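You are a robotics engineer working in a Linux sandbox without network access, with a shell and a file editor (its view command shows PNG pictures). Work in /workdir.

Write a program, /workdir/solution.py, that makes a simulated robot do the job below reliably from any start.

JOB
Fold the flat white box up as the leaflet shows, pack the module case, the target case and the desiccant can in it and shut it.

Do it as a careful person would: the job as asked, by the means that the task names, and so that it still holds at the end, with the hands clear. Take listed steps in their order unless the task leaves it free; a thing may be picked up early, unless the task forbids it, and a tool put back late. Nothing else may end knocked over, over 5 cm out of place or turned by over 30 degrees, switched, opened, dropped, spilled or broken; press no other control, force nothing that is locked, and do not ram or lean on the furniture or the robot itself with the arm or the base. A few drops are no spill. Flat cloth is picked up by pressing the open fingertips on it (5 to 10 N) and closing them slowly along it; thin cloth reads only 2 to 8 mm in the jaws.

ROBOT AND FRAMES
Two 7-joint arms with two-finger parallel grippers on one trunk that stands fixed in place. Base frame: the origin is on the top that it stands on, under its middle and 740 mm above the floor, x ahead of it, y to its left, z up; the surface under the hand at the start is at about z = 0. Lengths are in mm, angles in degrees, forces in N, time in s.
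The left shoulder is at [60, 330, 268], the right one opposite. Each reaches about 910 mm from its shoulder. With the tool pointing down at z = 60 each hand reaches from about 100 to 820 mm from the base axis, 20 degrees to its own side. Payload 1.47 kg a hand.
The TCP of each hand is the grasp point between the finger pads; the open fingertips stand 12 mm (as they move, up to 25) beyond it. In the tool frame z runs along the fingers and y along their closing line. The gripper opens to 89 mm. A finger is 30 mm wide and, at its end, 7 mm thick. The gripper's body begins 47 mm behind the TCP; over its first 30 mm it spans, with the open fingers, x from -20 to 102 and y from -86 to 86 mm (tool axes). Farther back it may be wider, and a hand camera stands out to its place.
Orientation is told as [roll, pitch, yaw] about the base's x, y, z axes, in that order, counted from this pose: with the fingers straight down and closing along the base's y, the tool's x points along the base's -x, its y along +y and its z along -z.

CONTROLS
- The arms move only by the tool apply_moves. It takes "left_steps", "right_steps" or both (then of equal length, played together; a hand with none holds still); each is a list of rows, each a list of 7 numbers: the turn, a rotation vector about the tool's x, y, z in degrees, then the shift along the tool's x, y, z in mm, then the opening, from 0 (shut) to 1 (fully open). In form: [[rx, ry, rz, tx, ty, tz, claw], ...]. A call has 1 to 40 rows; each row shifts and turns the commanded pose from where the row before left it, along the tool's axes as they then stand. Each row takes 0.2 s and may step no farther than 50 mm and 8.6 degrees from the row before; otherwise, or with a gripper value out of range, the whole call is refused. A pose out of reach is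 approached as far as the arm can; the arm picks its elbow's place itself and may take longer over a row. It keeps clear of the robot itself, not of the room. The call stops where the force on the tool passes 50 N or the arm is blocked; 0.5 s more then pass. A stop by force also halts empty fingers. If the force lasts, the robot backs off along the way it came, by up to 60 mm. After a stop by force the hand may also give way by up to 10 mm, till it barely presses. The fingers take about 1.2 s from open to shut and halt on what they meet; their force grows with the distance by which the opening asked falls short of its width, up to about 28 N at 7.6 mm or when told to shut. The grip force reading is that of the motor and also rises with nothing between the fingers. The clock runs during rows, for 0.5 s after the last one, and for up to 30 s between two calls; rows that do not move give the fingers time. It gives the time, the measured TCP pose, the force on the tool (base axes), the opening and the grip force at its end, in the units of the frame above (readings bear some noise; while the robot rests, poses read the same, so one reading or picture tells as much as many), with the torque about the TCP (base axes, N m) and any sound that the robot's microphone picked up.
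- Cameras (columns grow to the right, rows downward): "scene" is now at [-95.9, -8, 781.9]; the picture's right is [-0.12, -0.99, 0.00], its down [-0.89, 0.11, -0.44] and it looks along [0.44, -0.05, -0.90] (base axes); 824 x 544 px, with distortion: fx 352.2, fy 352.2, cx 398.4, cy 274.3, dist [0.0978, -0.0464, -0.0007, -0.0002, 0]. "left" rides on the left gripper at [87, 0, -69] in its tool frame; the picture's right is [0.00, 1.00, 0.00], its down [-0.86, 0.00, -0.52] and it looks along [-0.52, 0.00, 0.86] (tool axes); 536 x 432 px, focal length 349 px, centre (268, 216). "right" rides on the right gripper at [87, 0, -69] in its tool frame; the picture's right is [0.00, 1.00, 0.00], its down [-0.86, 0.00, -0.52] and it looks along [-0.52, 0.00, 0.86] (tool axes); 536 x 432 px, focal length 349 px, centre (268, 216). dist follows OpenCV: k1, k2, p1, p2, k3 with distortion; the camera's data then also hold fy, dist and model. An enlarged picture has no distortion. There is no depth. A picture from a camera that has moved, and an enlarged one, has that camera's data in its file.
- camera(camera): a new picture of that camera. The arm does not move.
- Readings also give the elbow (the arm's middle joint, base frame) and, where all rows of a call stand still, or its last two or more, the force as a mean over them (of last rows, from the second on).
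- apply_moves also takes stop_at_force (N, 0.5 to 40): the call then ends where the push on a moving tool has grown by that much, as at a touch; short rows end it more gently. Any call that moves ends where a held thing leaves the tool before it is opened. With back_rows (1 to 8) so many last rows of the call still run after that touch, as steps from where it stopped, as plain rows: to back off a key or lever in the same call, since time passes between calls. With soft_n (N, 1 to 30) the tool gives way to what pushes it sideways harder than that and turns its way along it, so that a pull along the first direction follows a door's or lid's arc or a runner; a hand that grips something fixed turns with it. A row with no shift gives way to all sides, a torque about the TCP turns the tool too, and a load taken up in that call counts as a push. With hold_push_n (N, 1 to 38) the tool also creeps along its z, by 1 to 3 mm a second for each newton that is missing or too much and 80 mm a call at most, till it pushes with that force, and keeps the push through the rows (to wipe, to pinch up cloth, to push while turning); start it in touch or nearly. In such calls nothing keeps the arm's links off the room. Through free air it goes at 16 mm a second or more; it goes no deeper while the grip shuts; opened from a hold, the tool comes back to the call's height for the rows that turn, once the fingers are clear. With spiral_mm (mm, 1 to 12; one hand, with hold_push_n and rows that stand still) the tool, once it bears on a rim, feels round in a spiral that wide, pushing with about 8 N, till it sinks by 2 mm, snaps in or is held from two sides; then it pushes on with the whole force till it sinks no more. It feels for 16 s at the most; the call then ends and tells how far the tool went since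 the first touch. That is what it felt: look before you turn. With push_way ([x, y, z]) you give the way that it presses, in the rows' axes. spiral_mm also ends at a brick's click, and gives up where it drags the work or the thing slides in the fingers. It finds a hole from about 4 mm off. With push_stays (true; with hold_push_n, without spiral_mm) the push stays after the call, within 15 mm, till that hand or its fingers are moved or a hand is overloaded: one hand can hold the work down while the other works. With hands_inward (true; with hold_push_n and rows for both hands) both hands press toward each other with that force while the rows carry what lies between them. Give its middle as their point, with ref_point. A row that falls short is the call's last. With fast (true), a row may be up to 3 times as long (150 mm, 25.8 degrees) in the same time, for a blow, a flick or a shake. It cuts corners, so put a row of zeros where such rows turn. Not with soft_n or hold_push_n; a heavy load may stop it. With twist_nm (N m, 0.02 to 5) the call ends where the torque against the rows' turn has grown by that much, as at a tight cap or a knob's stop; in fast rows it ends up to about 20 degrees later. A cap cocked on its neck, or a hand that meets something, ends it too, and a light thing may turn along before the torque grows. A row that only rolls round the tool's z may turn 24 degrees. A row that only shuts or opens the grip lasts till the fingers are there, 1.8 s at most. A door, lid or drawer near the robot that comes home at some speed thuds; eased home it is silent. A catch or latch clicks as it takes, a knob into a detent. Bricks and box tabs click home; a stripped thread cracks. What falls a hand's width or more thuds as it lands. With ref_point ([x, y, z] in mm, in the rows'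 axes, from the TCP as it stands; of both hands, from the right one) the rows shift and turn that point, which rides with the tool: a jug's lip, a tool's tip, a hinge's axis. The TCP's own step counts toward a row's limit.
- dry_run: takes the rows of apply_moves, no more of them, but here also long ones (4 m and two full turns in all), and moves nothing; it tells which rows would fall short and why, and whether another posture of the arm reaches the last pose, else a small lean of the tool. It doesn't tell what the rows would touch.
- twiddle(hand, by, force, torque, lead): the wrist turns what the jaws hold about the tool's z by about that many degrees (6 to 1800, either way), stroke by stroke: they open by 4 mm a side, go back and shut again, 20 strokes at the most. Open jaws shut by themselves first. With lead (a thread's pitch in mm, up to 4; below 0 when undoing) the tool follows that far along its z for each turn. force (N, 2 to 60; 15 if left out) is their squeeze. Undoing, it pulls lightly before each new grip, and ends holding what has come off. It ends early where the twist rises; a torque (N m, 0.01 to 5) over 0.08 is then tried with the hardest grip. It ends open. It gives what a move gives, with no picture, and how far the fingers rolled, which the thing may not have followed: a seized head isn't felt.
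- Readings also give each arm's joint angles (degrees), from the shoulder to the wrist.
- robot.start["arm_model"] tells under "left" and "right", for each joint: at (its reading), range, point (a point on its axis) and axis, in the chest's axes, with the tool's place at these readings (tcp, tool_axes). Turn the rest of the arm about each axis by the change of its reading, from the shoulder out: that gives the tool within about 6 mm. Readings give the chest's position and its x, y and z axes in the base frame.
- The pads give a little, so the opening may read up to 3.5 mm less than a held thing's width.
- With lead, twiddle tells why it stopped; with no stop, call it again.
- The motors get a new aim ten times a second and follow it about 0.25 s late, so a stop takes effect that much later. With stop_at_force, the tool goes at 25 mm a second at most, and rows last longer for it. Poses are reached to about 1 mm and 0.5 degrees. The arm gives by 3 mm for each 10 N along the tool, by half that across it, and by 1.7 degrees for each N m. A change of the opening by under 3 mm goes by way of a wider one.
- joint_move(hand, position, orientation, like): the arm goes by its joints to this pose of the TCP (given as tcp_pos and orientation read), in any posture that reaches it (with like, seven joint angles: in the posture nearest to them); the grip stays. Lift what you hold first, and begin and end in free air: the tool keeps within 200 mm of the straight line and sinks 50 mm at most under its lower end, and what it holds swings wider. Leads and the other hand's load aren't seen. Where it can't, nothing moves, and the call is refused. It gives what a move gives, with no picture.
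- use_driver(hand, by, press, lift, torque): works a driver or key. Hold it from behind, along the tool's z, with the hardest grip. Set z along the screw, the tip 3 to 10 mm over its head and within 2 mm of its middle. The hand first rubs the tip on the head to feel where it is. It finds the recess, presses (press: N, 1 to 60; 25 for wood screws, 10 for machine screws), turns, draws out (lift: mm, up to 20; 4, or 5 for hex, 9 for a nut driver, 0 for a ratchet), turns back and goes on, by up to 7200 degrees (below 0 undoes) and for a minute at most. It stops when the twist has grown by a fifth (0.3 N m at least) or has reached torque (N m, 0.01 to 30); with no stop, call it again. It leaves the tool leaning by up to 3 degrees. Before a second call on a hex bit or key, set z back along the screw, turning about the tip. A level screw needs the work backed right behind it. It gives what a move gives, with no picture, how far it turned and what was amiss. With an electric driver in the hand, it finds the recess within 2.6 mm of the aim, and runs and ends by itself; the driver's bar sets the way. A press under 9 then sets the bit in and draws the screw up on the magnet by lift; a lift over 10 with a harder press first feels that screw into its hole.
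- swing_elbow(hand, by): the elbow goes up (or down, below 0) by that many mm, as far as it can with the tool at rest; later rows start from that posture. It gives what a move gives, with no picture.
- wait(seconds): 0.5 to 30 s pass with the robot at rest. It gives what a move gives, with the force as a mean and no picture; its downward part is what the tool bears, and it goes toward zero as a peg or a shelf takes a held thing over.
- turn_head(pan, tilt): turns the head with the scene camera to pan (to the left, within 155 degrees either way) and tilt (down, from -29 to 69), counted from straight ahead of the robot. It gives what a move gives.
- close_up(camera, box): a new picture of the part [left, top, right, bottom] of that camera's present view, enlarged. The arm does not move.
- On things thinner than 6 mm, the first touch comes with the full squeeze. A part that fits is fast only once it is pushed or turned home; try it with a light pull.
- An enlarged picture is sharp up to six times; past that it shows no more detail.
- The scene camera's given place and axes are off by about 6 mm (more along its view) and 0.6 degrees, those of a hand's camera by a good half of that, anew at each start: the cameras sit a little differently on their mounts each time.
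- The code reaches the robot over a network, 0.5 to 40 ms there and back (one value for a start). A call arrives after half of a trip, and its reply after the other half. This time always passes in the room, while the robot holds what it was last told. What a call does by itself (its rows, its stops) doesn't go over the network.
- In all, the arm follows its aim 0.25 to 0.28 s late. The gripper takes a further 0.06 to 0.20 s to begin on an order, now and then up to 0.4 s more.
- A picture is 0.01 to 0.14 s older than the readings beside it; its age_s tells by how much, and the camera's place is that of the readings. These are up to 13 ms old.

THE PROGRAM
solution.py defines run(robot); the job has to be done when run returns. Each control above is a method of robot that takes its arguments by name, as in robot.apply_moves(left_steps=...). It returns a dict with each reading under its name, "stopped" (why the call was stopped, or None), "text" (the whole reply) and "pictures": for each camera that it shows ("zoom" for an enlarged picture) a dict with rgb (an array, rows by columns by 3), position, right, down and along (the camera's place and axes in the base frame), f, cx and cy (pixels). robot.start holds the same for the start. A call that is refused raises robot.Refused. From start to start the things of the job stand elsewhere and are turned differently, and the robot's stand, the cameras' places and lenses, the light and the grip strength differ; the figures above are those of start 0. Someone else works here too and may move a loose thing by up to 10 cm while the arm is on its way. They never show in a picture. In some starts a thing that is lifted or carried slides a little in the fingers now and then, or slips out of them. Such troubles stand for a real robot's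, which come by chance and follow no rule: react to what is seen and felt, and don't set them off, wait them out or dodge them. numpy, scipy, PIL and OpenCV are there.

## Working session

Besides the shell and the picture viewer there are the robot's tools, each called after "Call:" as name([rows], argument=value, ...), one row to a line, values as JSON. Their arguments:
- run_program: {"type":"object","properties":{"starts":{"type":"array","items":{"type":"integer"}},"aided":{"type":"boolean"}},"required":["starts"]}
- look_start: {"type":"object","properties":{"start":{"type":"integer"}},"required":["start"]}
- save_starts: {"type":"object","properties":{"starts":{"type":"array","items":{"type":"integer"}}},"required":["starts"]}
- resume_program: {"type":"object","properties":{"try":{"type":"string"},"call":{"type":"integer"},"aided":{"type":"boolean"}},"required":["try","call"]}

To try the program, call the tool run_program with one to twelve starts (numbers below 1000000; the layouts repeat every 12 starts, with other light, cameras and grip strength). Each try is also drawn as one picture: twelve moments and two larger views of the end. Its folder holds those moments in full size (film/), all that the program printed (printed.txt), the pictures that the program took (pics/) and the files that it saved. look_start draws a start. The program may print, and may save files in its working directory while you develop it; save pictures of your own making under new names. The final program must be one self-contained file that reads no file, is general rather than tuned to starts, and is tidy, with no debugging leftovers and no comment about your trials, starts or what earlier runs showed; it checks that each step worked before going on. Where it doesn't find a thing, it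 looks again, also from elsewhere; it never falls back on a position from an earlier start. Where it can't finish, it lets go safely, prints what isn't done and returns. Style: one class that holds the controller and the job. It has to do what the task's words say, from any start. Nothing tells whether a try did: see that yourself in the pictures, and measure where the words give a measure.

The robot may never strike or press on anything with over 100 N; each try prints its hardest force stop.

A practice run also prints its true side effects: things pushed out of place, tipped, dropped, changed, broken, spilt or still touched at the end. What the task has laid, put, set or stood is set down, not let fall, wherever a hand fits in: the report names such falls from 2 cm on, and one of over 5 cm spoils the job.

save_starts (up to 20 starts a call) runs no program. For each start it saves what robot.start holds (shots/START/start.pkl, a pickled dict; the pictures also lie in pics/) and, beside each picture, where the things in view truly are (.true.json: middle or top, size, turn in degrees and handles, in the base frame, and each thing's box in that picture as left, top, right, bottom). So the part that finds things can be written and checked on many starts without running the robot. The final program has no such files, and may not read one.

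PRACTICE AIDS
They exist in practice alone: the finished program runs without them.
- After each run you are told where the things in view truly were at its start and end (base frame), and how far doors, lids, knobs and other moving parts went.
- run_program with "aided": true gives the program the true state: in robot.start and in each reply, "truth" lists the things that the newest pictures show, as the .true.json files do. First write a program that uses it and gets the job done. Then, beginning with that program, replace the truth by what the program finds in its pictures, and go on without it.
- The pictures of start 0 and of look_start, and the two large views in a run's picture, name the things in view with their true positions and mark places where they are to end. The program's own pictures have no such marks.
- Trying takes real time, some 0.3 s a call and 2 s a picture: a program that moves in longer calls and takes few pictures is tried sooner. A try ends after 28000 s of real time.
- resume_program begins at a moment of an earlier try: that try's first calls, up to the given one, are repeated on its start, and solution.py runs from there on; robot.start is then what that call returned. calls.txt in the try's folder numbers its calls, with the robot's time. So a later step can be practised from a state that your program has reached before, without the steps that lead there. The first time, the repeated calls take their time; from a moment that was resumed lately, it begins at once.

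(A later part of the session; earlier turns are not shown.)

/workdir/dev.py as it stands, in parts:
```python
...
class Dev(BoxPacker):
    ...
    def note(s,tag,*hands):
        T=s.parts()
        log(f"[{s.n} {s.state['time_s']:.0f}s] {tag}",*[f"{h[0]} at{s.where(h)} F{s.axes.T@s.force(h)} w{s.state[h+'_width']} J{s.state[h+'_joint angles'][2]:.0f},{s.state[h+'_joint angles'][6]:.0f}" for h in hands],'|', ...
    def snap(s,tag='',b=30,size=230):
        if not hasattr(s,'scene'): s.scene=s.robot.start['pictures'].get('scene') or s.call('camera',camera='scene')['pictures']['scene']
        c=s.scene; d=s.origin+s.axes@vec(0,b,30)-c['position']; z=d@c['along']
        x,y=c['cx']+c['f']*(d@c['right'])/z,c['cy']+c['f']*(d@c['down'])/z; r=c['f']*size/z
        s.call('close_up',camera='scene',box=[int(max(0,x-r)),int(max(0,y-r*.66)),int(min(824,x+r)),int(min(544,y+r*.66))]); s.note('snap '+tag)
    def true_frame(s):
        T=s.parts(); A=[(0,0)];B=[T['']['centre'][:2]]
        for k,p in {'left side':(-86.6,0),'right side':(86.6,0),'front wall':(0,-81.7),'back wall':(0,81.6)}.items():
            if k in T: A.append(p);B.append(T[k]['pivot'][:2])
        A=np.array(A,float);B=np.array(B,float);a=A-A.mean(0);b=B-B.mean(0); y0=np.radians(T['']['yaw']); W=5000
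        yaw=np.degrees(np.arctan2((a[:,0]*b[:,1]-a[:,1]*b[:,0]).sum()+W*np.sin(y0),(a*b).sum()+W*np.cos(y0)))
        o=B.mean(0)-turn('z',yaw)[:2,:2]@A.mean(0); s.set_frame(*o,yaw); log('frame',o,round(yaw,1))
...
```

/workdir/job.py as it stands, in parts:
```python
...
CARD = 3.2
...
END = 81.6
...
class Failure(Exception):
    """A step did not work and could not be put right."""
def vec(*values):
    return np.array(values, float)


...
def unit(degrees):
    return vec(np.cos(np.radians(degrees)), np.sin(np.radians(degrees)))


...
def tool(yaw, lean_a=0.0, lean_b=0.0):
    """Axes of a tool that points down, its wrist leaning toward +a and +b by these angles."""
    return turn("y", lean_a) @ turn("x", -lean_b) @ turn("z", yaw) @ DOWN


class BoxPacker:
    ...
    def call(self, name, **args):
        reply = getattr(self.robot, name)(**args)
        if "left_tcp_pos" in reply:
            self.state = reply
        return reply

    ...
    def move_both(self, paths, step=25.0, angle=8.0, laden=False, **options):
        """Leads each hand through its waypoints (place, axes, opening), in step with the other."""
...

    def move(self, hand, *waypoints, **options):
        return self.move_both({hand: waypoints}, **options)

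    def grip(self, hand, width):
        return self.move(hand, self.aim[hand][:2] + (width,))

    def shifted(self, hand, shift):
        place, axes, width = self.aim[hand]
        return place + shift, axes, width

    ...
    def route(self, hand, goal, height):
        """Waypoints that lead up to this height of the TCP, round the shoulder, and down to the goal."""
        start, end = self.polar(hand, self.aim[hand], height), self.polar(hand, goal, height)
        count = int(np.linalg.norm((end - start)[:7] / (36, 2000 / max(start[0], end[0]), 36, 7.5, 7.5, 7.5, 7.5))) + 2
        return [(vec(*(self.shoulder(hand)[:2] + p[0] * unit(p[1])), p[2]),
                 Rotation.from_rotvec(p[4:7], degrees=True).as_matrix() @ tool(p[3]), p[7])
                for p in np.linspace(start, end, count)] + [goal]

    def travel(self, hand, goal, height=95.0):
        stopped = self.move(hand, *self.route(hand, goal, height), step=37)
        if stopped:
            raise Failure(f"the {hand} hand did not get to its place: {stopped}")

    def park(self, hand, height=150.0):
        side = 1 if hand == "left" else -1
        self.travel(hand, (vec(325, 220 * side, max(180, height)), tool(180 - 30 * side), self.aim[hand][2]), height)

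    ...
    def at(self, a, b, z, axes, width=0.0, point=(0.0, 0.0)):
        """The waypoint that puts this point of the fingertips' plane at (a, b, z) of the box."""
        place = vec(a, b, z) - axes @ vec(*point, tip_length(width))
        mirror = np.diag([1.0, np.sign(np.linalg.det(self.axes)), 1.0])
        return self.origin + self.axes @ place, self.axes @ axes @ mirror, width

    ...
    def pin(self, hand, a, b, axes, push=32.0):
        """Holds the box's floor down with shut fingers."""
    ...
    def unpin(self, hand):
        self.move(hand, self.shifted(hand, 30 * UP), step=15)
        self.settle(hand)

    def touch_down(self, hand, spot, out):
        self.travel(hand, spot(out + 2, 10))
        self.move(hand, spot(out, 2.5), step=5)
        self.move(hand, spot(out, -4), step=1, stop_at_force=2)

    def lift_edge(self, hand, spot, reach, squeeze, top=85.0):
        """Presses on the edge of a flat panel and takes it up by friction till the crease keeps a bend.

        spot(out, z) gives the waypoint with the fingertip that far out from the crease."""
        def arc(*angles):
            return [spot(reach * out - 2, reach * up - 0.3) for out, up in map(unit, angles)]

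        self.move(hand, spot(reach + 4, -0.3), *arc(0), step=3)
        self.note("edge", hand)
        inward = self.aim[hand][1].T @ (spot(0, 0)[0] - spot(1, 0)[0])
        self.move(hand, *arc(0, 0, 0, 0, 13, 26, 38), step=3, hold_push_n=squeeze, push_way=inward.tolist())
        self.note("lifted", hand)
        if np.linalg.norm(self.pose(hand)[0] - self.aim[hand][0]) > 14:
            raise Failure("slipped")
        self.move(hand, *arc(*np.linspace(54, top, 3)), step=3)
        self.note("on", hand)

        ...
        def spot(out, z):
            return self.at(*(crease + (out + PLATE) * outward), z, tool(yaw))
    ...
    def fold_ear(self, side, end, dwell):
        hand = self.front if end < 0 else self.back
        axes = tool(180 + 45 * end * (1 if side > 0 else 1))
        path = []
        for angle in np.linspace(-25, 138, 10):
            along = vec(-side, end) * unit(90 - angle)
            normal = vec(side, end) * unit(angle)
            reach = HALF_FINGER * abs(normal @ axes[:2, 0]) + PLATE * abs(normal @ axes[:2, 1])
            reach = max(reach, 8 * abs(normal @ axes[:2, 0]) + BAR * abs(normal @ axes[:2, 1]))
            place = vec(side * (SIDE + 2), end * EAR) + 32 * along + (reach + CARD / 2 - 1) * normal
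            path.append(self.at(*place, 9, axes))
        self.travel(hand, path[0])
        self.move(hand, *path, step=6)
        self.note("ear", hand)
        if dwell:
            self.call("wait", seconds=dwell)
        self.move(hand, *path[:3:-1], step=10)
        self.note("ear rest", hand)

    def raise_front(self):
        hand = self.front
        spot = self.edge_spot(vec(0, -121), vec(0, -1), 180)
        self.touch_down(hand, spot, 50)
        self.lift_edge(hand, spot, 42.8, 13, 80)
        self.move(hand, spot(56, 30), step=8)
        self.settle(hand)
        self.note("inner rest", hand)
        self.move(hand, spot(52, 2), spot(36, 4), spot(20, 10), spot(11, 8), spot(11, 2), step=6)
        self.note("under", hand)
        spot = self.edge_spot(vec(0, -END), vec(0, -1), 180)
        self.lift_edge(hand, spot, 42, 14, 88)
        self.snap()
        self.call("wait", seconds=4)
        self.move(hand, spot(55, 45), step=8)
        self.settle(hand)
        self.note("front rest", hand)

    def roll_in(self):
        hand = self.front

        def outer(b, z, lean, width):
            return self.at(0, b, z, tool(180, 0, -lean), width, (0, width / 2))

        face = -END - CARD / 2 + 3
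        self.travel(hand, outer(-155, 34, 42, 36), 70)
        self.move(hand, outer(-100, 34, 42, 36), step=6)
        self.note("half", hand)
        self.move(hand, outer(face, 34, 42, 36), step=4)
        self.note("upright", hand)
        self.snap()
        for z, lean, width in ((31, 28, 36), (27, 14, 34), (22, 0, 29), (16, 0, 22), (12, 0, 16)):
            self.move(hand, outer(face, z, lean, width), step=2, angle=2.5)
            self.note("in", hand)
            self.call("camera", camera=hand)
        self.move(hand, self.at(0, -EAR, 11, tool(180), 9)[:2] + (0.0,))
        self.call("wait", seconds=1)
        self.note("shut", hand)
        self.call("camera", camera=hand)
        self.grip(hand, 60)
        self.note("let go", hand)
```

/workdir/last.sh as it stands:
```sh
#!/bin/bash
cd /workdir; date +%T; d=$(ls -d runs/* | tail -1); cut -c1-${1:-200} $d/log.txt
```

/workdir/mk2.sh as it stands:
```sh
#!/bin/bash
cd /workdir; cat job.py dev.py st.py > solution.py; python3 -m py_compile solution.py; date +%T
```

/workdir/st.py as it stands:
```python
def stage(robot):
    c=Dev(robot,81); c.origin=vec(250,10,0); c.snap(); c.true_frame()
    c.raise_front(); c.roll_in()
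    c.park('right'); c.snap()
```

```bash
cd /workdir; ./last.sh | sed 's/LB=84 RB=78//'
```

```text
14:29:41
[83 216s] snap  | LS=78 RS=77 LF=80 RF=70  [252, 10, 1] 0.0 0
frame [251.6  10. ] -0.1
[87 222s] edge r at[  -1.4 -170.1    0.2] F[ 3.1 -6.8  0.7] w0.0 J14,36 | LS=78 RS=77 LF=80 RF=70  [252, 10, 1] 0.0 0
[88 226s] lifted r at[  -2.2 -162.8   25.7] F[  1.2 -12.7   2.6] w0.0 J14,37 | LS=78 RS=77 LF=80 RF=70  FW=7 WT=12 IW=12 [251, 10, 1] 0.0 0
[89 229s] on r at[  -0.5 -132.4   42.9] F[ 0.1 -0.8  0.4] w0.0 J17,40 | LS=78 RS=77 LF=80 RF=70  WT=22 [251, 10, 1] 0.0 0
[90 231s] inner rest r at[  -0.8 -182.    31.5] F[-0.2 -0.2 -1.1] w0.0 J12,33 | LS=78 RS=77 LF=80 RF=70  WT=22 [251, 10, 1] 0.0 0
  <91> stopped in row 12 (right hand): the force on the tool passed its limit at 54 N (the readings are from after the stop); the commanded pose is now the measured one
[91 234s] under r at[  -3.8 -166.7   10.5] F[-0.5 -2.5  0.6] w0.0 J15,38 | LS=78 RS=77 LF=80 RF=70  WT=28 IW=5 [251, 15, 2] -1.0 0
[92 237s] edge r at[   0.5 -129.6    0. ] F[-0.1 -8.2  5.2] w0.0 J19,43 | LS=78 RS=77 LF=80 RF=69 LB=83 RB=77 WT=18 IW=2 [252, 56, 2] 0.0 0
[93 240s] lifted r at[   0.5 -101.9   26. ] F[-0.6 -4.5  2.4] w0.0 J20,45 | LS=78 RS=77 LF=80 RF=69 LB=83 RB=77 FW=3 WT=50 IW=12 [252, 62, 2] 0.0 0
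FAIL slipped
```

```bash
cd /workdir; python3 - <<'E'
s=open('job.py').read()
s=s.replace('''        def arc(*angles):
            return [spot(reach * out - 2, reach * up - 0.3) for out, up in map(unit, angles)]
''','''        def arc(*angles, below=0.3):
            return [spot(reach * out - 2, reach * up - below) for out, up in map(unit, angles)]
''')
s=s.replace("self.move(hand, *arc(*np.linspace(54, top, 3)), step=3)","self.move(hand, *arc(*np.linspace(54, top, 3), below=5), step=3)")
s=s.replace("self.move(hand, spot(52, 2), spot(36, 4), spot(20, 10), spot(11, 8), spot(11, 2), step=6)","self.move(hand, spot(52, 3), spot(44, 5), spot(33, 16), spot(20, 22), spot(11, 20), spot(11, 2), step=6)")
s=s.replace('''    def move(self, hand, *waypoints, **options):
        return self.move_both({hand: waypoints}, **options)
''','''    def move(self, hand, *waypoints, **options):
        stopped = self.move_both({hand: waypoints}, **options)
        if stopped:
            raise Failure(f"the {hand} hand was held up: {stopped}")

    def feel(self, hand, waypoint, force=2.0, step=1.0):
        """Moves toward the waypoint till the hand touches something, and tells whether it did."""
        return bool(self.move_both({hand: [waypoint]}, step, stop_at_force=force))
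''')
s=s.replace("self.move(hand, spot(out, -4), step=1, stop_at_force=2)","self.feel(hand, spot(out, -4))")
a=s.index('    def travel('); b=s.index('    def park(')
s=s[:a]+'''    def travel(self, hand, goal, height=95.0):
        self.move(hand, *self.route(hand, goal, height), step=37)

'''+s[b:]
open('job.py','w').write(s)
E
./mk2.sh
```

```text
14:30:52
```

Call:
resume_program(try="022_start5", call=81, aided=true)

```text
start 5: the program ran to its end; ended at 253 s after 17 calls; force stops 0; side effects: sample box is still touched; picture: runs/029_start5/film.png
truly, at the start (base frame, mm): flat white box middle [151.0, 62.0, 2.0], turned 4.0 degrees; module case middle [413.0, -608.0, 10.0], turned -53.0 degrees; flat white box inside top [151.0, 63.0, 3.0], turned 4.0 degrees; target case middle [367.0, -454.0, 11.0], turned -54.0 degrees; desiccant can middle [248.0, -412.0, 16.0], turned 45.0 degrees; leaflet middle [507.0, 48.0, 133.0], turned -96.0 degrees; flat white box right front ear middle [264.0, -33.0, 2.0], turned to 0.0 degrees (shut 90.0, open 0.0); flat white box right side middle [257.0, 69.0, 2.0], turned to 0.0 degrees (shut 90.0, open 0.0); flat white box inner wall middle [162.0, -85.0, 2.0], turned to 0.0 degrees (shut 90.0, open 0.0); flat white box wall top middle [160.0, -62.0, 2.0], turned to 0.0 degrees (shut 90.0, open 0.0); flat white box front wall middle [158.0, -39.0, 2.0], turned to -0.0 degrees (shut 90.0, open 0.0); hex key middle [499.0, -352.0, 1.0], turned -78.0 degrees; flat white box right back ear middle [249.0, 170.0, 2.0], turned to 0.0 degrees (shut 90.0, open 0.0); test socket middle [182.0, -979.0, 6.0], turned -84.0 degrees; test socket middle [100.0, -979.0, 6.0], turned -95.0 degrees; hex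 key middle [259.0, -412.0, 2.0], turned -104.0 degrees
truly, at the end (base frame, mm): flat white box middle [251.0, 11.0, 1.0], turned 0.0 degrees; flat white box inside top [251.0, 12.0, 3.0], turned 0.0 degrees; target case middle [367.0, -454.0, 11.0], turned -54.0 degrees; flat white box inner wall middle [251.0, -121.0, 28.0], turned to 16.8 degrees (shut 90.0, open 0.0); flat white box back wall middle [252.0, 112.0, 2.0], turned to 0.2 degrees (shut 90.0, open 0.0); flat white box wall top middle [251.0, -112.0, 8.0], turned to 48.2 degrees (shut 90.0, open 0.0); flat white box left back ear middle [183.0, 92.0, 25.0], turned to 83.6 degrees (shut 90.0, open 0.0); flat white box right back ear middle [322.0, 93.0, 25.0], turned to 77.7 degrees (shut 90.0, open 0.0); flat white box front wall middle [251.0, -90.0, 3.0], turned to 4.6 degrees (shut 90.0, open 0.0); flat white box left side middle [160.0, 11.0, 21.0], turned to 77.4 degrees (shut 90.0, open 0.0); flat white box right front ear middle [320.0, -76.0, 26.0], turned to 69.8 degrees (shut 90.0, open 0.0); flat white box right side middle [342.0, 10.0, 21.0], turned to 76.4 degrees (shut 90.0, open 0.0); flat white box left front ear middle [183.0, -71.0, 26.0], turned to 80.1 degrees (shut 90.0, open 0.0); flat white box lid middle [252.0, 208.0, 2.0], turned to -0.2 degrees (shut 90.0, open 0.0); flat white box left lid wing middle [156.0, 211.0, 2.0], turned to 0.0 degrees (shut 90.0, open 0.0); flat white box lid flap middle [253.0, 300.0, 2.0], turned to 0.0 degrees (shut 90.0, open 0.0)
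truly, parts that move: flat white box right front ear turns from 90 (shut) to 0 (open) degrees: 0 at the start, 0 to 81.4 on the way, 69.8 at the end; flat white box right side turns from 90 (shut) to 0 (open) degrees: 0 at the start, 0 to 76.7 on the way, 76.4 at the end; flat white box inner wall turns from 90 (shut) to 0 (open) degrees: 0 at the start, 0 to 45.8 on the way, 16.8 at the end; flat white box wall top turns from 90 (shut) to 0 (open) degrees: 0 at the start, 0 to 101.6 on the way, 48.2 at the end; flat white box front wall turns from 90 (shut) to 0 (open) degrees: -0 at the start, -0.3 to 9.9 on the way, 4.6 at the end; flat white box right back ear turns from 90 (shut) to 0 (open) degrees: 0 at the start, 0 to 77.7 on the way, 77.7 at the end; flat white box back wall turns from 90 (shut) to 0 (open) degrees: 0.2 at the start, 0.2 to 0.2 on the way, 0.2 at the end; flat white box left back ear turns from 90 (shut) to 0 (open) degrees: 83.7 at the start, 83.6 to 83.7 on the way, 83.6 at the end
```

```bash
cd /workdir; ./last.sh | sed 's/LB=84 RB=78//'
```

```text
14:33:48
[83 216s] snap  | LS=78 RS=77 LF=80 RF=70  [252, 10, 1] 0.0 0
frame [251.6  10. ] -0.1
[87 222s] edge r at[  -0.4 -170.2   -0.1] F[ 3.8 -7.   2.3] w0.0 J14,36 | LS=78 RS=77 LF=80 RF=70  [252, 10, 1] 0.0 0
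[88 226s] lifted r at[  -1.4 -162.7   25.9] F[  2.  -12.3   2.6] w0.0 J14,37 | LS=78 RS=77 LF=80 RF=70  FW=7 WT=12 IW=12 [251, 10, 1] 0.0 0
[89 229s] on r at[  -1.1 -133.1   38.2] F[ 0.7 -3.8  3.4] w0.0 J17,40 | LS=78 RS=77 LF=80 RF=70  FW=3 WT=41 IW=46 [251, 11, 1] 0.0 0
[90 231s] inner rest r at[  -0.2 -182.7   31.3] F[-0.2 -0.2 -1.1] w0.0 J12,33 | LS=78 RS=77 LF=80 RF=70  WT=18 IW=20 [251, 11, 1] 0.0 0
[91 235s] under r at[  -0.9 -139.5    2.9] F[ 0.4 -7.6  5.6] w0.0 J18,40 | LS=78 RS=77 LF=80 RF=70  WT=46 IW=45 [251, 11, 1] 0.0 0
[92 237s] edge r at[  -1.  -134.2    3.3] F[ -4.6 -16.6  16.6] w0.0 J18,42 | LS=78 RS=77 LF=80 RF=70  WT=81 IW=34 [251, 11, 1] 0.0 0
[93 240s] lifted r at[   0.7 -110.7   26.2] F[ 0.9 -0.8  2.3] w0.0 J20,45 | LS=77 RS=76 LF=86 RF=81  FW=10 WT=102 IW=27 [251, 11, 1] 0.0 0
[94 244s] on r at[ -0.8 -79.1  36.4] F[0.5 0.1 0.6] w0.0 J22,49 | LS=77 RS=76 LF=80 RF=70  FW=8 WT=64 IW=22 [251, 11, 1] 0.0 0
[95 244s] snap  | LS=77 RS=76 LF=80 RF=70  FW=8 WT=64 IW=22 [251, 11, 1] 0.0 0
[97 250s] front rest r at[  -0.6 -134.6   44.4] F[ 0.2  0.1 -0.1] w0.0 J17,40 | LS=77 RS=76 LF=80 RF=70  FW=5 WT=46 IW=17 [251, 11, 1] 0.0 0
  <98> right hand out of reach, approached as far as the arm can: row 6 (row 6: the arm would meet the robot's body; short by 3.0 mm and 6.0 degrees)
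  <98> SHORT [('right', array([0.7, 7.1, 6.2]), [22.7, -28.7, 15.2, 176.0, 69.5, 32.6, -23.5])]
FAIL the right hand was held up: the arm fell short
```

```bash
cd /workdir
python3 - <<'E'
s=open('job.py').read()
a=s.index('        self.move(hand, spot(52, 3)'); b=s.index('        self.note("upright", hand)')
s=s[:a]+'''        self.move(hand, self.outer_pad(-205, 20, 30, 34), self.outer_pad(-175, 22, 30, 34), step=10)
        self.move(hand, self.outer_pad(-152, 8, 30, 34), self.outer_pad(-143, 9, 30, 34), self.outer_pad(-134, 14.6, 30, 30), step=5)
        self.note("under", hand)
        self.move(hand, self.outer_pad(-134, 14.6, 30, 4), step=2)
        self.grip(hand, 0)
        self.note("pinched", hand)
        for angle, lean in ((30, 25), (55, 15), (70, 7), (86, 0)):
            b, z = vec(-END, CARD / 2) + 45 * unit(180 - angle) + 12 * unit(90 + lean)
            self.move(hand, self.at(0, b, z, tool(180, 0, -lean)), step=4, angle=2)
            self.note("raise", hand)
        self.snap()
        self.call("wait", seconds=5)
        self.grip(hand, 30)
        self.move(hand, self.at(0, -100, 90, tool(180), 34), step=10)
        self.note("front rest", hand)

    def outer_pad(self, b, z, lean, width):
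        """The waypoint with the tip of the front-side finger's pad at (b, z), the wrist leaning to the front."""
        return self.at(0, b, z, tool(180, 0, -lean), width, (0, width / 2))

    def roll_in(self):
        hand, outer = self.front, self.outer_pad
        face = -END - CARD / 2 + 3
        self.move(hand, outer(-175, 80, 15, 36), outer(-175, 34, 25, 36), step=15)
        self.move(hand, outer(-105, 32, 36, 36), step=6)
        self.note("half", hand)
        self.move(hand, outer(face, 33, 36, 36), step=4)
'''+s[b:]
s=s.replace("((31, 28, 36), (27, 14, 34)","((30, 24, 36), (27, 12, 34)")
open('job.py','w').write(s)
E
cat > st.py <<'E'
def stage(robot):
    c=Dev(robot,81); c.origin=vec(250,10,0); c.snap(); c.true_frame()
    c.unpin('left'); c.pin('left',0,22,tool(180,0,20),28)
    c.raise_front(); c.roll_in()
    c.park('right'); c.snap()
E
./mk2.sh
```

```text
14:35:28
```

Call:
resume_program(try="022_start5", call=81, aided=true)

```text
start 5: the program ran to its end; ended at 296 s after 49 calls; force stops 0; side effects: sample box is still touched; picture: runs/030_start5/film.png
truly, at the start (base frame, mm): flat white box middle [151.0, 62.0, 2.0], turned 4.0 degrees; module case middle [413.0, -608.0, 10.0], turned -53.0 degrees; flat white box inside top [151.0, 63.0, 3.0], turned 4.0 degrees; target case middle [367.0, -454.0, 11.0], turned -54.0 degrees; desiccant can middle [248.0, -412.0, 16.0], turned 45.0 degrees; leaflet middle [507.0, 48.0, 133.0], turned -96.0 degrees; flat white box right front ear middle [264.0, -33.0, 2.0], turned to 0.0 degrees (shut 90.0, open 0.0); flat white box right side middle [257.0, 69.0, 2.0], turned to 0.0 degrees (shut 90.0, open 0.0); flat white box inner wall middle [162.0, -85.0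, 2.0], turned to 0.0 degrees (shut 90.0, open 0.0); flat white box wall top middle [160.0, -62.0, 2.0], turned to 0.0 degrees (shut 90.0, open 0.0); flat white box front wall middle [158.0, -39.0, 2.0], turned to -0.0 degrees (shut 90.0, open 0.0); hex key middle [499.0, -352.0, 1.0], turned -78.0 degrees; flat white box right back ear middle [249.0, 170.0, 2.0], turned to 0.0 degrees (shut 90.0, open 0.0); test socket middle [182.0, -979.0, 6.0], turned -84.0 degrees; test socket middle [100.0, -979.0, 6.0], turned -95.0 degrees; hex key middle [259.0, -412.0, 2.0], turned -104.0 degrees
truly, at the end (base frame, mm): flat white box middle [252.0, 10.0, 1.0], turned 0.0 degrees; module case middle [413.0, -608.0, 10.0], turned -53.0 degrees; flat white box inside top [252.0, 12.0, 3.0], turned 0.0 degrees; target case middle [367.0, -454.0, 11.0], turned -54.0 degrees; desiccant can middle [248.0, -412.0, 16.0], turned 45.0 degrees; flat white box back wall middle [252.0, 112.0, 2.0], turned to 0.2 degrees (shut 90.0, open 0.0); flat white box left back ear middle [181.0, 91.0, 27.0], turned to 83.6 degrees (shut 90.0, open 0.0); flat white box right back ear middle [323.0, 93.0, 26.0], turned to 77.6 degrees (shut 90.0, open 0.0); flat white box right side middle [344.0, 10.0, 20.0], turned to 73.4 degrees (shut 90.0, open 0.0); flat white box left side middle [159.0, 11.0, 20.0], turned to 72.4 degrees (shut 90.0, open 0.0); flat white box front wall middle [251.0, -82.0, 18.0], turned to 58.4 degrees (shut 90.0, open 0.0); flat white box right front ear middle [320.0, -72.0, 27.0], turned to 81.5 degrees (shut 90.0, open 0.0); flat white box left front ear middle [182.0, -71.0, 27.0], turned to 82.8 degrees (shut 90.0, open 0.0); flat white box wall top middle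 [251.0, -91.0, 38.0], turned to 34.2 degrees (shut 90.0, open 0.0); flat white box inner wall middle [251.0, -90.0, 61.0], turned to 1.5 degrees (shut 90.0, open 0.0); flat white box lid middle [253.0, 208.0, 2.0], turned to -0.2 degrees (shut 90.0, open 0.0)
truly, parts that move: flat white box right front ear turns from 90 (shut) to 0 (open) degrees: 0 at the start, 0 to 144.2 on the way, 81.5 at the end; flat white box right side turns from 90 (shut) to 0 (open) degrees: 0 at the start, 0 to 76.7 on the way, 73.4 at the end; flat white box inner wall turns from 90 (shut) to 0 (open) degrees: 0 at the start, -6.8 to 14.7 on the way, 1.5 at the end; flat white box wall top turns from 90 (shut) to 0 (open) degrees: 0 at the start, 0 to 68.9 on the way, 34.2 at the end; flat white box front wall turns from 90 (shut) to 0 (open) degrees: -0 at the start, -0 to 102.7 on the way, 58.4 at the end; flat white box right back ear turns from 90 (shut) to 0 (open) degrees: 0 at the start, 0 to 77.7 on the way, 77.6 at the end; flat white box back wall turns from 90 (shut) to 0 (open) degrees: 0.2 at the start, 0.1 to 0.2 on the way, 0.2 at the end; flat white box left back ear turns from 90 (shut) to 0 (open) degrees: 83.7 at the start, 83.6 to 83.7 on the way, 83.6 at the end
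```

```bash
cd /workdir; ./last.sh | sed 's/LB=84 RB=78//'
```

```text
14:41:19
[83 216s] snap  | LS=78 RS=77 LF=80 RF=70  [252, 10, 1] 0.0 0
frame [251.6  10. ] -0.1
[88 222s] pin l at[ 0.4 21.8  3. ] F[-3.8  1.9 27.6] w0.0 J-5,-18 | LS=78 RS=77 LF=80 RF=70  [252, 10, 1] 0.0 0
[89 224s] pin l at[ 0.4 21.8  3. ] F[ 0.8  0.6 24.6] w0.0 J-4,-18 | LS=78 RS=77 LF=80 RF=70  [252, 10, 1] 0.0 0
[93 230s] edge r at[   0.3 -170.5   -0.1] F[ 2.5 -6.7  2.6] w0.0 J14,36 | LS=78 RS=77 LF=80 RF=70  [252, 10, 1] 0.0 0
[94 234s] lifted r at[  -0.4 -163.    25.8] F[  3.7 -11.7   2.6] w0.0 J14,37 | LS=78 RS=77 LF=80 RF=70  FW=7 WT=12 IW=12 [251, 10, 1] 0.0 0
[95 236s] on r at[  -0.2 -133.9   38.7] F[ 1.5 -3.9  3.7] w0.0 J17,40 | LS=78 RS=77 LF=80 RF=70  WT=69 IW=15 [251, 10, 1] 0.0 0
[96 238s] inner rest r at[  -0.5 -182.9   31.2] F[ 1.1  0.  -0.1] w0.0 J12,33 | LS=78 RS=77 LF=80 RF=70  WT=32 IW=4 [251, 10, 1] 0.0 0
[98 245s] under r at[   0.1 -121.4   22.3] F[ 0.3 -0.2 -0.2] w30.4 J-101,77 | LS=78 RS=77 LF=80 RF=70  FW=4 WT=43 IW=6 [252, 10, 1] 0.0 0
[100 253s] pinched r at[   1.3 -132.3   15.8] F[ 0.9  1.5 -0.1] w5.6 J-104,73 | LS=78 RS=77 LF=80 RF=70  FW=4 WT=42 IW=8 [252, 10, 1] 0.0 0
  <101> stopped in row 6 (right hand): the held thing left the tool; the commanded pose is now the measured one
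[102 256s] raise r at[   0.5 -126.1   35.8] F[ 1.  -1.9 -2.9] w2.9 J-89,77 | LS=78 RS=77 LF=80 RF=70  FW=24 WT=38 IW=4 [252, 10, 1] 0.0 0
[103 258s] raise r at[   0.5 -111.7   51. ] F[ 0.2 -6.6  0.1] w3.3 J-76,86 | LS=78 RS=74 LF=80 RF=73  FW=49 WT=29 [252, 10, 1] 0.0 0
[104 260s] raise r at[  0.4 -99.9  57. ] F[ 1.1 -5.8  0.7] w3.3 J-73,90 | LS=77 RS=73 LF=82 RF=80  FW=64 WT=23 IW=-3 [251, 10, 1] 0.0 0
[105 261s] raise r at[  0.4 -86.   60.6] F[ 1.9 -4.7  4. ] w3.3 J-74,93 | LS=77 RS=73 LF=87 RF=86  FW=81 WT=17 IW=-7 [251, 10, 1] 0.0 0
[106 261s] snap  | LS=77 RS=73 LF=87 RF=86  FW=81 WT=17 IW=-7 [251, 10, 1] 0.0 0
[109 270s] front rest r at[ -0.4 -99.4  91.7] F[-0.3  0.9  0. ] w33.9 J-65,90 | LS=77 RS=73 LF=80 RF=71  FW=45 WT=32 [251, 10, 1] 0.0 0
[111 276s] half r at[  0.4 -90.7  43.3] F[ 0.3 -2.5  0.3] w36.1 J-103,81 | LS=76 RS=72 LF=90 RF=91  FW=85 WT=41 IW=2 [251, 10, 1] 0.0 0
[112 277s] upright r at[  0.4 -65.6  44.4] F[-1.1 -5.5  1.5] w38.3 J-102,90 | LS=76 RS=74 LF=112 RF=108  FW=95 WT=43 IW=3 [251, 10, 1] 0.0 0
[113 277s] snap  | LS=76 RS=74 LF=112 RF=108  FW=95 WT=43 IW=3 [251, 10, 1] 0.0 0
[114 279s] in r at[ -0.2 -63.1  40.4] F[-0.8 -5.6  5.8] w39.4 J-92,98 | LS=75 RS=74 LF=121 RF=118  FW=96 WT=55 IW=5 [251, 10, 1] 0.0 0
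[116 281s] in r at[  0.1 -62.9  34.9] F[ 0.5 -3.4  9.9] w37.2 J-86,103 | LS=73 RS=74 LF=126 RF=128  FW=98 WT=57 IW=5 [251, 10, 1] 0.0 0
[118 283s] in r at[  0.1 -65.9  27.5] F[-0.4 -4.7 10.1] w34.5 J-87,105 | LS=71 RS=73 LF=131 RF=135  FW=99 WT=57 IW=6 [251, 10, 1] 0.0 0
[120 285s] in r at[  0.3 -68.7  21.5] F[ 0.1 -3.7 13.7] w30.5 J-88,105 | LS=70 RS=71 LF=142 RF=144  FW=102 WT=51 IW=2 [251, 10, 1] 0.0 0
[122 286s] in r at[  0.6 -68.7  20. ] F[-1.7 -1.  16.5] w30.8 J-88,105 | LS=69 RS=70 LF=142 RF=143  FW=103 WT=56 IW=2 [251, 10, 1] 0.0 0
  <124> stopped in row 1 (right hand): the held thing left the tool; the commanded pose is now the measured one
[126 290s] shut r at[  0.3 -75.2  15.5] F[-1.   2.8 13.4] w34.2 J-89,104 | LS=72 RS=73 LF=117 RF=116  FW=89 WT=66 IW=7 [252, 10, 1] 0.0 0
[128 293s] let go r at[  0.1 -74.5  22.3] F[-0.1 -3.3  3.2] w62.9 J-88,104 | LS=72 RS=73 LF=124 RF=127  FW=98 WT=56 IW=4 [252, 10, 1] 0.0 0
[130 296s] snap  | LS=72 RS=73 LF=83 RF=82  FW=58 WT=34 [252, 10, 1] 0.0 0
```

```bash
cd /workdir
python3 - <<'E'
s=open('job.py').read()
a=s.index('        self.move(hand, self.outer_pad(-205'); b=s.index('    def outer_pad')
s=s[:a]+'''        self.move(hand, self.outer_pad(-180, 42, 12, 34), self.outer_pad(-166, 36, 12, 34), step=12)
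        self.move(hand, self.outer_pad(-162, 10, 12, 34), self.outer_pad(-148, 12, 12, 34),
                  self.outer_pad(-132, 17, 5, 30), step=5)
        self.note("under", hand)
        self.move(hand, self.at(0, -126, 18, tool(180), 5), step=2)
        self.grip(hand, 0)
        self.note("pinched", hand)
        self.move(hand, self.at(0, -128, 9, tool(180, 0, 6)), step=2, angle=2)
        self.note("pressed", hand)
        self.call("wait", seconds=3)
        for angle, lean in ((15, -6), (30, -6), (55, -3), (78, 0)):
            b, z = vec(-END, CARD / 2) + 45.5 * unit(180 - angle) + 12 * unit(90 + lean)
            self.move(hand, self.at(0, b, z, tool(180, 0, -lean)), step=4, angle=2)
            self.note("raise", hand)
        self.call("wait", seconds=4)
        self.grip(hand, 30)
        self.move(hand, self.at(0, -100, 90, tool(180), 34), step=10)
        self.note("front rest", hand)

'''+s[b:]
a=s.index('        face = -END - CARD / 2 + 3'); b=s.index('            self.note("in", hand)')
s=s[:a]+'''        self.move(hand, outer(-175, 85, 0, 33), outer(-175, 60, 0, 33), step=15)
        self.move(hand, outer(-132, 57, 10, 33), step=6)
        self.note("half", hand)
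        for b, z, lean, width in ((-102, 42, 24, 33), (-87, 31, 25, 33), (-86, 27, 12, 33), (-85, 22, 0, 29), (-84, 16, 0, 22), (-83, 12, 0, 16)):
            self.move(hand, outer(b, z, lean, width), step=3, angle=2.5)
'''+s[b:]
s=s.replace('''            self.note("in", hand)
            self.call("camera", camera=hand)
''','''            self.note("in", hand)
''')
s=s.replace("np.linspace(-25, 138, 10)","np.linspace(-25, 146, 10)")
open('job.py','w').write(s)
E
cat > st.py <<'E'
def stage(robot):
    c=Dev(robot,81); c.origin=vec(250,10,0); c.snap(); c.true_frame()
    c.unpin('left'); c.pin('left',0,22,tool(180,0,20),28)
    c.fold_ear(1,-1,5)
    c.raise_front(); c.roll_in()
    c.park('right'); c.snap()
E
./mk2.sh
```

```text
14:42:08
```

Call:
resume_program(try="022_start5", call=81, aided=true)

```text
start 5: the program ran to its end; ended at 302 s after 46 calls; force stops 0; side effects: sample box is still touched; picture: runs/031_start5/film.png
truly, at the start (base frame, mm): flat white box middle [151.0, 62.0, 2.0], turned 4.0 degrees; module case middle [413.0, -608.0, 10.0], turned -53.0 degrees; flat white box inside top [151.0, 63.0, 3.0], turned 4.0 degrees; target case middle [367.0, -454.0, 11.0], turned -54.0 degrees; desiccant can middle [248.0, -412.0, 16.0], turned 45.0 degrees; leaflet middle [507.0, 48.0, 133.0], turned -96.0 degrees; flat white box right front ear middle [264.0, -33.0, 2.0], turned to 0.0 degrees (shut 90.0, open 0.0); flat white box right side middle [257.0, 69.0, 2.0], turned to 0.0 degrees (shut 90.0, open 0.0); flat white box inner wall middle [162.0, -85.0, 2.0], turned to 0.0 degrees (shut 90.0, open 0.0); flat white box wall top middle [160.0, -62.0, 2.0], turned to 0.0 degrees (shut 90.0, open 0.0);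 flat white box front wall middle [158.0, -39.0, 2.0], turned to -0.0 degrees (shut 90.0, open 0.0); hex key middle [499.0, -352.0, 1.0], turned -78.0 degrees; flat white box right back ear middle [249.0, 170.0, 2.0], turned to 0.0 degrees (shut 90.0, open 0.0); test socket middle [182.0, -979.0, 6.0], turned -84.0 degrees; test socket middle [100.0, -979.0, 6.0], turned -95.0 degrees; hex key middle [259.0, -412.0, 2.0], turned -104.0 degrees
truly, at the end (base frame, mm): flat white box middle [252.0, 10.0, 1.0], turned 0.0 degrees; module case middle [413.0, -608.0, 10.0], turned -53.0 degrees; flat white box inside top [252.0, 12.0, 3.0], turned 0.0 degrees; target case middle [367.0, -454.0, 11.0], turned -54.0 degrees; desiccant can middle [248.0, -412.0, 16.0], turned 45.0 degrees; flat white box back wall middle [252.0, 112.0, 2.0], turned to 0.2 degrees (shut 90.0, open 0.0); flat white box left back ear middle [184.0, 91.0, 24.0], turned to 83.6 degrees (shut 90.0, open 0.0); flat white box right back ear middle [321.0, 93.0, 24.0], turned to 77.6 degrees (shut 90.0, open 0.0); flat white box right side middle [342.0, 10.0, 21.0], turned to 79.6 degrees (shut 90.0, open 0.0); flat white box left side middle [162.0, 11.0, 21.0], turned to 79.5 degrees (shut 90.0, open 0.0); flat white box front wall middle [252.0, -84.0, 17.0], turned to 50.4 degrees (shut 90.0, open 0.0); flat white box right front ear middle [318.0, -70.0, 25.0], turned to 84.9 degrees (shut 90.0, open 0.0); flat white box left front ear middle [185.0, -72.0, 25.0], turned to 80.1 degrees (shut 90.0, open 0.0); flat white box inner wall middle [252.0, -89.0, 54.0], turned to 60.7 degrees (shut 90.0, open 0.0); flat white box wall top middle [251.0, -98.0, 35.0], turned to 9.8 degrees (shut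 90.0, open 0.0); flat white box lid middle [252.0, 208.0, 2.0], turned to -0.2 degrees (shut 90.0, open 0.0)
truly, parts that move: flat white box right front ear turns from 90 (shut) to 0 (open) degrees: 0 at the start, 0 to 145.7 on the way, 84.9 at the end; flat white box right side turns from 90 (shut) to 0 (open) degrees: 0 at the start, 0 to 80.9 on the way, 79.6 at the end; flat white box inner wall turns from 90 (shut) to 0 (open) degrees: 0 at the start, 0 to 108.7 on the way, 60.7 at the end; flat white box wall top turns from 90 (shut) to 0 (open) degrees: 0 at the start, 0 to 25 on the way, 9.8 at the end; flat white box front wall turns from 90 (shut) to 0 (open) degrees: -0 at the start, -0.3 to 91.9 on the way, 50.4 at the end; flat white box right back ear turns from 90 (shut) to 0 (open) degrees: 0 at the start, 0 to 77.7 on the way, 77.6 at the end; flat white box back wall turns from 90 (shut) to 0 (open) degrees: 0.2 at the start, 0.1 to 0.2 on the way, 0.2 at the end; flat white box left back ear turns from 90 (shut) to 0 (open) degrees: 83.7 at the start, 83.6 to 83.7 on the way, 83.6 at the end
```

```bash
cd /workdir; ./last.sh | sed 's/LB=84 RB=78//'
```

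```text
14:45:02
[83 216s] snap  | LS=78 RS=77 LF=80 RF=70  [252, 10, 1] 0.0 0
frame [251.6  10. ] -0.1
[88 222s] pin l at[ 0.5 22.6  2.8] F[ 1.2  4.2 29.4] w0.0 J-4,-18 | LS=78 RS=77 LF=80 RF=70  [252, 10, 1] 0.0 0
[89 224s] pin l at[ 0.5 22.6  2.8] F[-0.5 -0.9 28.4] w0.0 J-4,-19 | LS=78 RS=77 LF=80 RF=70  [252, 10, 1] 0.0 0
[91 232s] ear r at[ 58.8 -59.3   9.1] F[-0.2 -1.1  0. ] w0.0 J19,97 | LS=78 RS=75 LF=80 RF=146  [252, 10, 1] 0.0 0
[93 241s] ear rest r at[  73.  -112.1    8.4] F[ 0.6  0.2 -0.5] w0.0 J16,87 | LS=78 RS=75 LF=80 RF=85  [252, 10, 1] 0.0 0
[97 247s] edge r at[  -1.1 -170.4   -0.1] F[ 2.9 -6.4  1.7] w0.0 J9,38 | LS=78 RS=75 LF=80 RF=85  [252, 10, 1] 0.0 0
[98 251s] lifted r at[  -1.9 -163.2   25.7] F[  1.3 -11.2   1.6] w0.0 J10,39 | LS=78 RS=75 LF=80 RF=85  FW=8 WT=12 IW=11 [252, 10, 1] 0.0 0
[99 254s] on r at[  -1.6 -134.    38.3] F[ 1.5 -4.6  2.9] w0.0 J12,42 | LS=78 RS=75 LF=80 RF=85  FW=4 WT=25 IW=60 [252, 10, 1] 0.0 0
[100 256s] inner rest r at[  -1.5 -183.3   29.9] F[-0.   0.2  0.9] w0.0 J7,35 | LS=78 RS=75 LF=80 RF=85  WT=10 IW=28 [252, 10, 1] 0.0 0
[102 260s] under r at[   0.6 -117.7   20. ] F[-1.  -3.6  3. ] w30.9 J7,39 | LS=78 RS=75 LF=80 RF=85  FW=2 WT=21 IW=55 [252, 10, 1] 0.0 0
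[104 262s] pinched r at[   0.6 -126.    19.3] F[-1.6 -2.1  1.1] w3.2 J10,46 | LS=78 RS=75 LF=80 RF=85  FW=5 WT=24 IW=62 [252, 11, 1] 0.0 0
[105 264s] pressed r at[   0.9 -125.6   14.8] F[-2.8 -2.7 13.5] w3.0 J14,55 | LS=78 RS=75 LF=80 RF=85  WT=16 IW=80 [252, 11, 1] 0.0 0
[107 269s] raise r at[   1.1 -123.6   26.1] F[ 3.  -0.4 -3.8] w3.0 J14,54 | LS=78 RS=75 LF=80 RF=85  FW=14 WT=16 IW=65 [252, 11, 1] 0.0 0
[108 270s] raise r at[   1.1 -119.8   34.8] F[ 0.9 -0.8 -3.9] w3.0 J14,54 | LS=78 RS=75 LF=80 RF=85  FW=26 WT=16 IW=54 [252, 11, 1] 0.0 0
[109 272s] raise r at[   0.9 -107.3   49.7] F[ 3.5 -1.8 -4.8] w3.0 J13,51 | LS=78 RS=75 LF=80 RF=85  FW=52 WT=10 IW=31 [252, 11, 1] 0.0 0
[110 273s] raise r at[  1.1 -91.9  57.3] F[ 3.7 -3.3 -3.4] w3.0 J13,50 | LS=77 RS=75 LF=85 RF=85  FW=75 WT=6 IW=11 [252, 11, 1] 0.0 0
[113 281s] front rest r at[  0.1 -99.7  91.3] F[0.3 0.8 0.3] w34.0 J11,47 | LS=77 RS=75 LF=80 RF=85  FW=41 WT=10 IW=32 [252, 11, 1] 0.0 0
[115 285s] half r at[   1.  -114.9   60.8] F[ 0.8 -1.7  0. ] w32.4 J2,34 | LS=77 RS=75 LF=80 RF=85  FW=56 WT=15 IW=49 [252, 11, 1] 0.0 0
[116 287s] in r at[  0.8 -86.3  49.7] F[ 0.  -1.2  3. ] w32.7 J-18,7 | LS=76 RS=75 LF=86 RF=85  FW=77 WT=19 IW=59 [252, 11, 1] 0.0 0
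[117 289s] in r at[  0.5 -71.1  38.9] F[-0.9 -1.6  5.6] w33.3 J-27,-4 | LS=76 RS=75 LF=96 RF=96  FW=92 WT=22 IW=69 [252, 11, 1] 0.0 0
[118 291s] in r at[  1.  -65.7  36.6] F[-1.8  2.  13.5] w36.5 J-6,33 | LS=76 RS=76 LF=93 RF=92  FW=90 WT=19 IW=84 [252, 11, 1] 0.0 0
[119 293s] in r at[  1.2 -65.6  33.1] F[-5.9 -0.3 22.6] w38.0 J2,54 | LS=77 RS=77 LF=90 RF=90  FW=89 WT=15 IW=97 [252, 11, 1] 0.0 0
[120 294s] in r at[  1.2 -65.5  29.8] F[-7.6  3.3 25.3] w40.0 J2,54 | LS=78 RS=78 LF=89 RF=89  FW=89 WT=15 IW=101 [252, 11, 1] 0.0 0
[121 295s] in r at[  1.2 -64.9  26.2] F[-7.4  9.5 22.1] w42.6 J2,54 | LS=79 RS=79 LF=89 RF=89  FW=89 WT=17 IW=104 [252, 11, 1] 0.0 0
[123 297s] shut r at[  1.5 -66.5  24.9] F[-9.7 11.6 22.3] w38.4 J2,53 | LS=81 RS=81 LF=89 RF=89  FW=89 WT=22 IW=109 [252, 10, 1] 0.0 0
[125 299s] let go r at[  1.  -68.   29.3] F[ 0.  -0.2  0.1] w60.3 J2,52 | LS=80 RS=80 LF=84 RF=85  FW=68 WT=10 IW=61 [252, 10, 1] 0.0 0
[127 302s] snap  | LS=80 RS=80 LF=80 RF=85  FW=50 WT=10 IW=61 [252, 10, 1] 0.0 0
```

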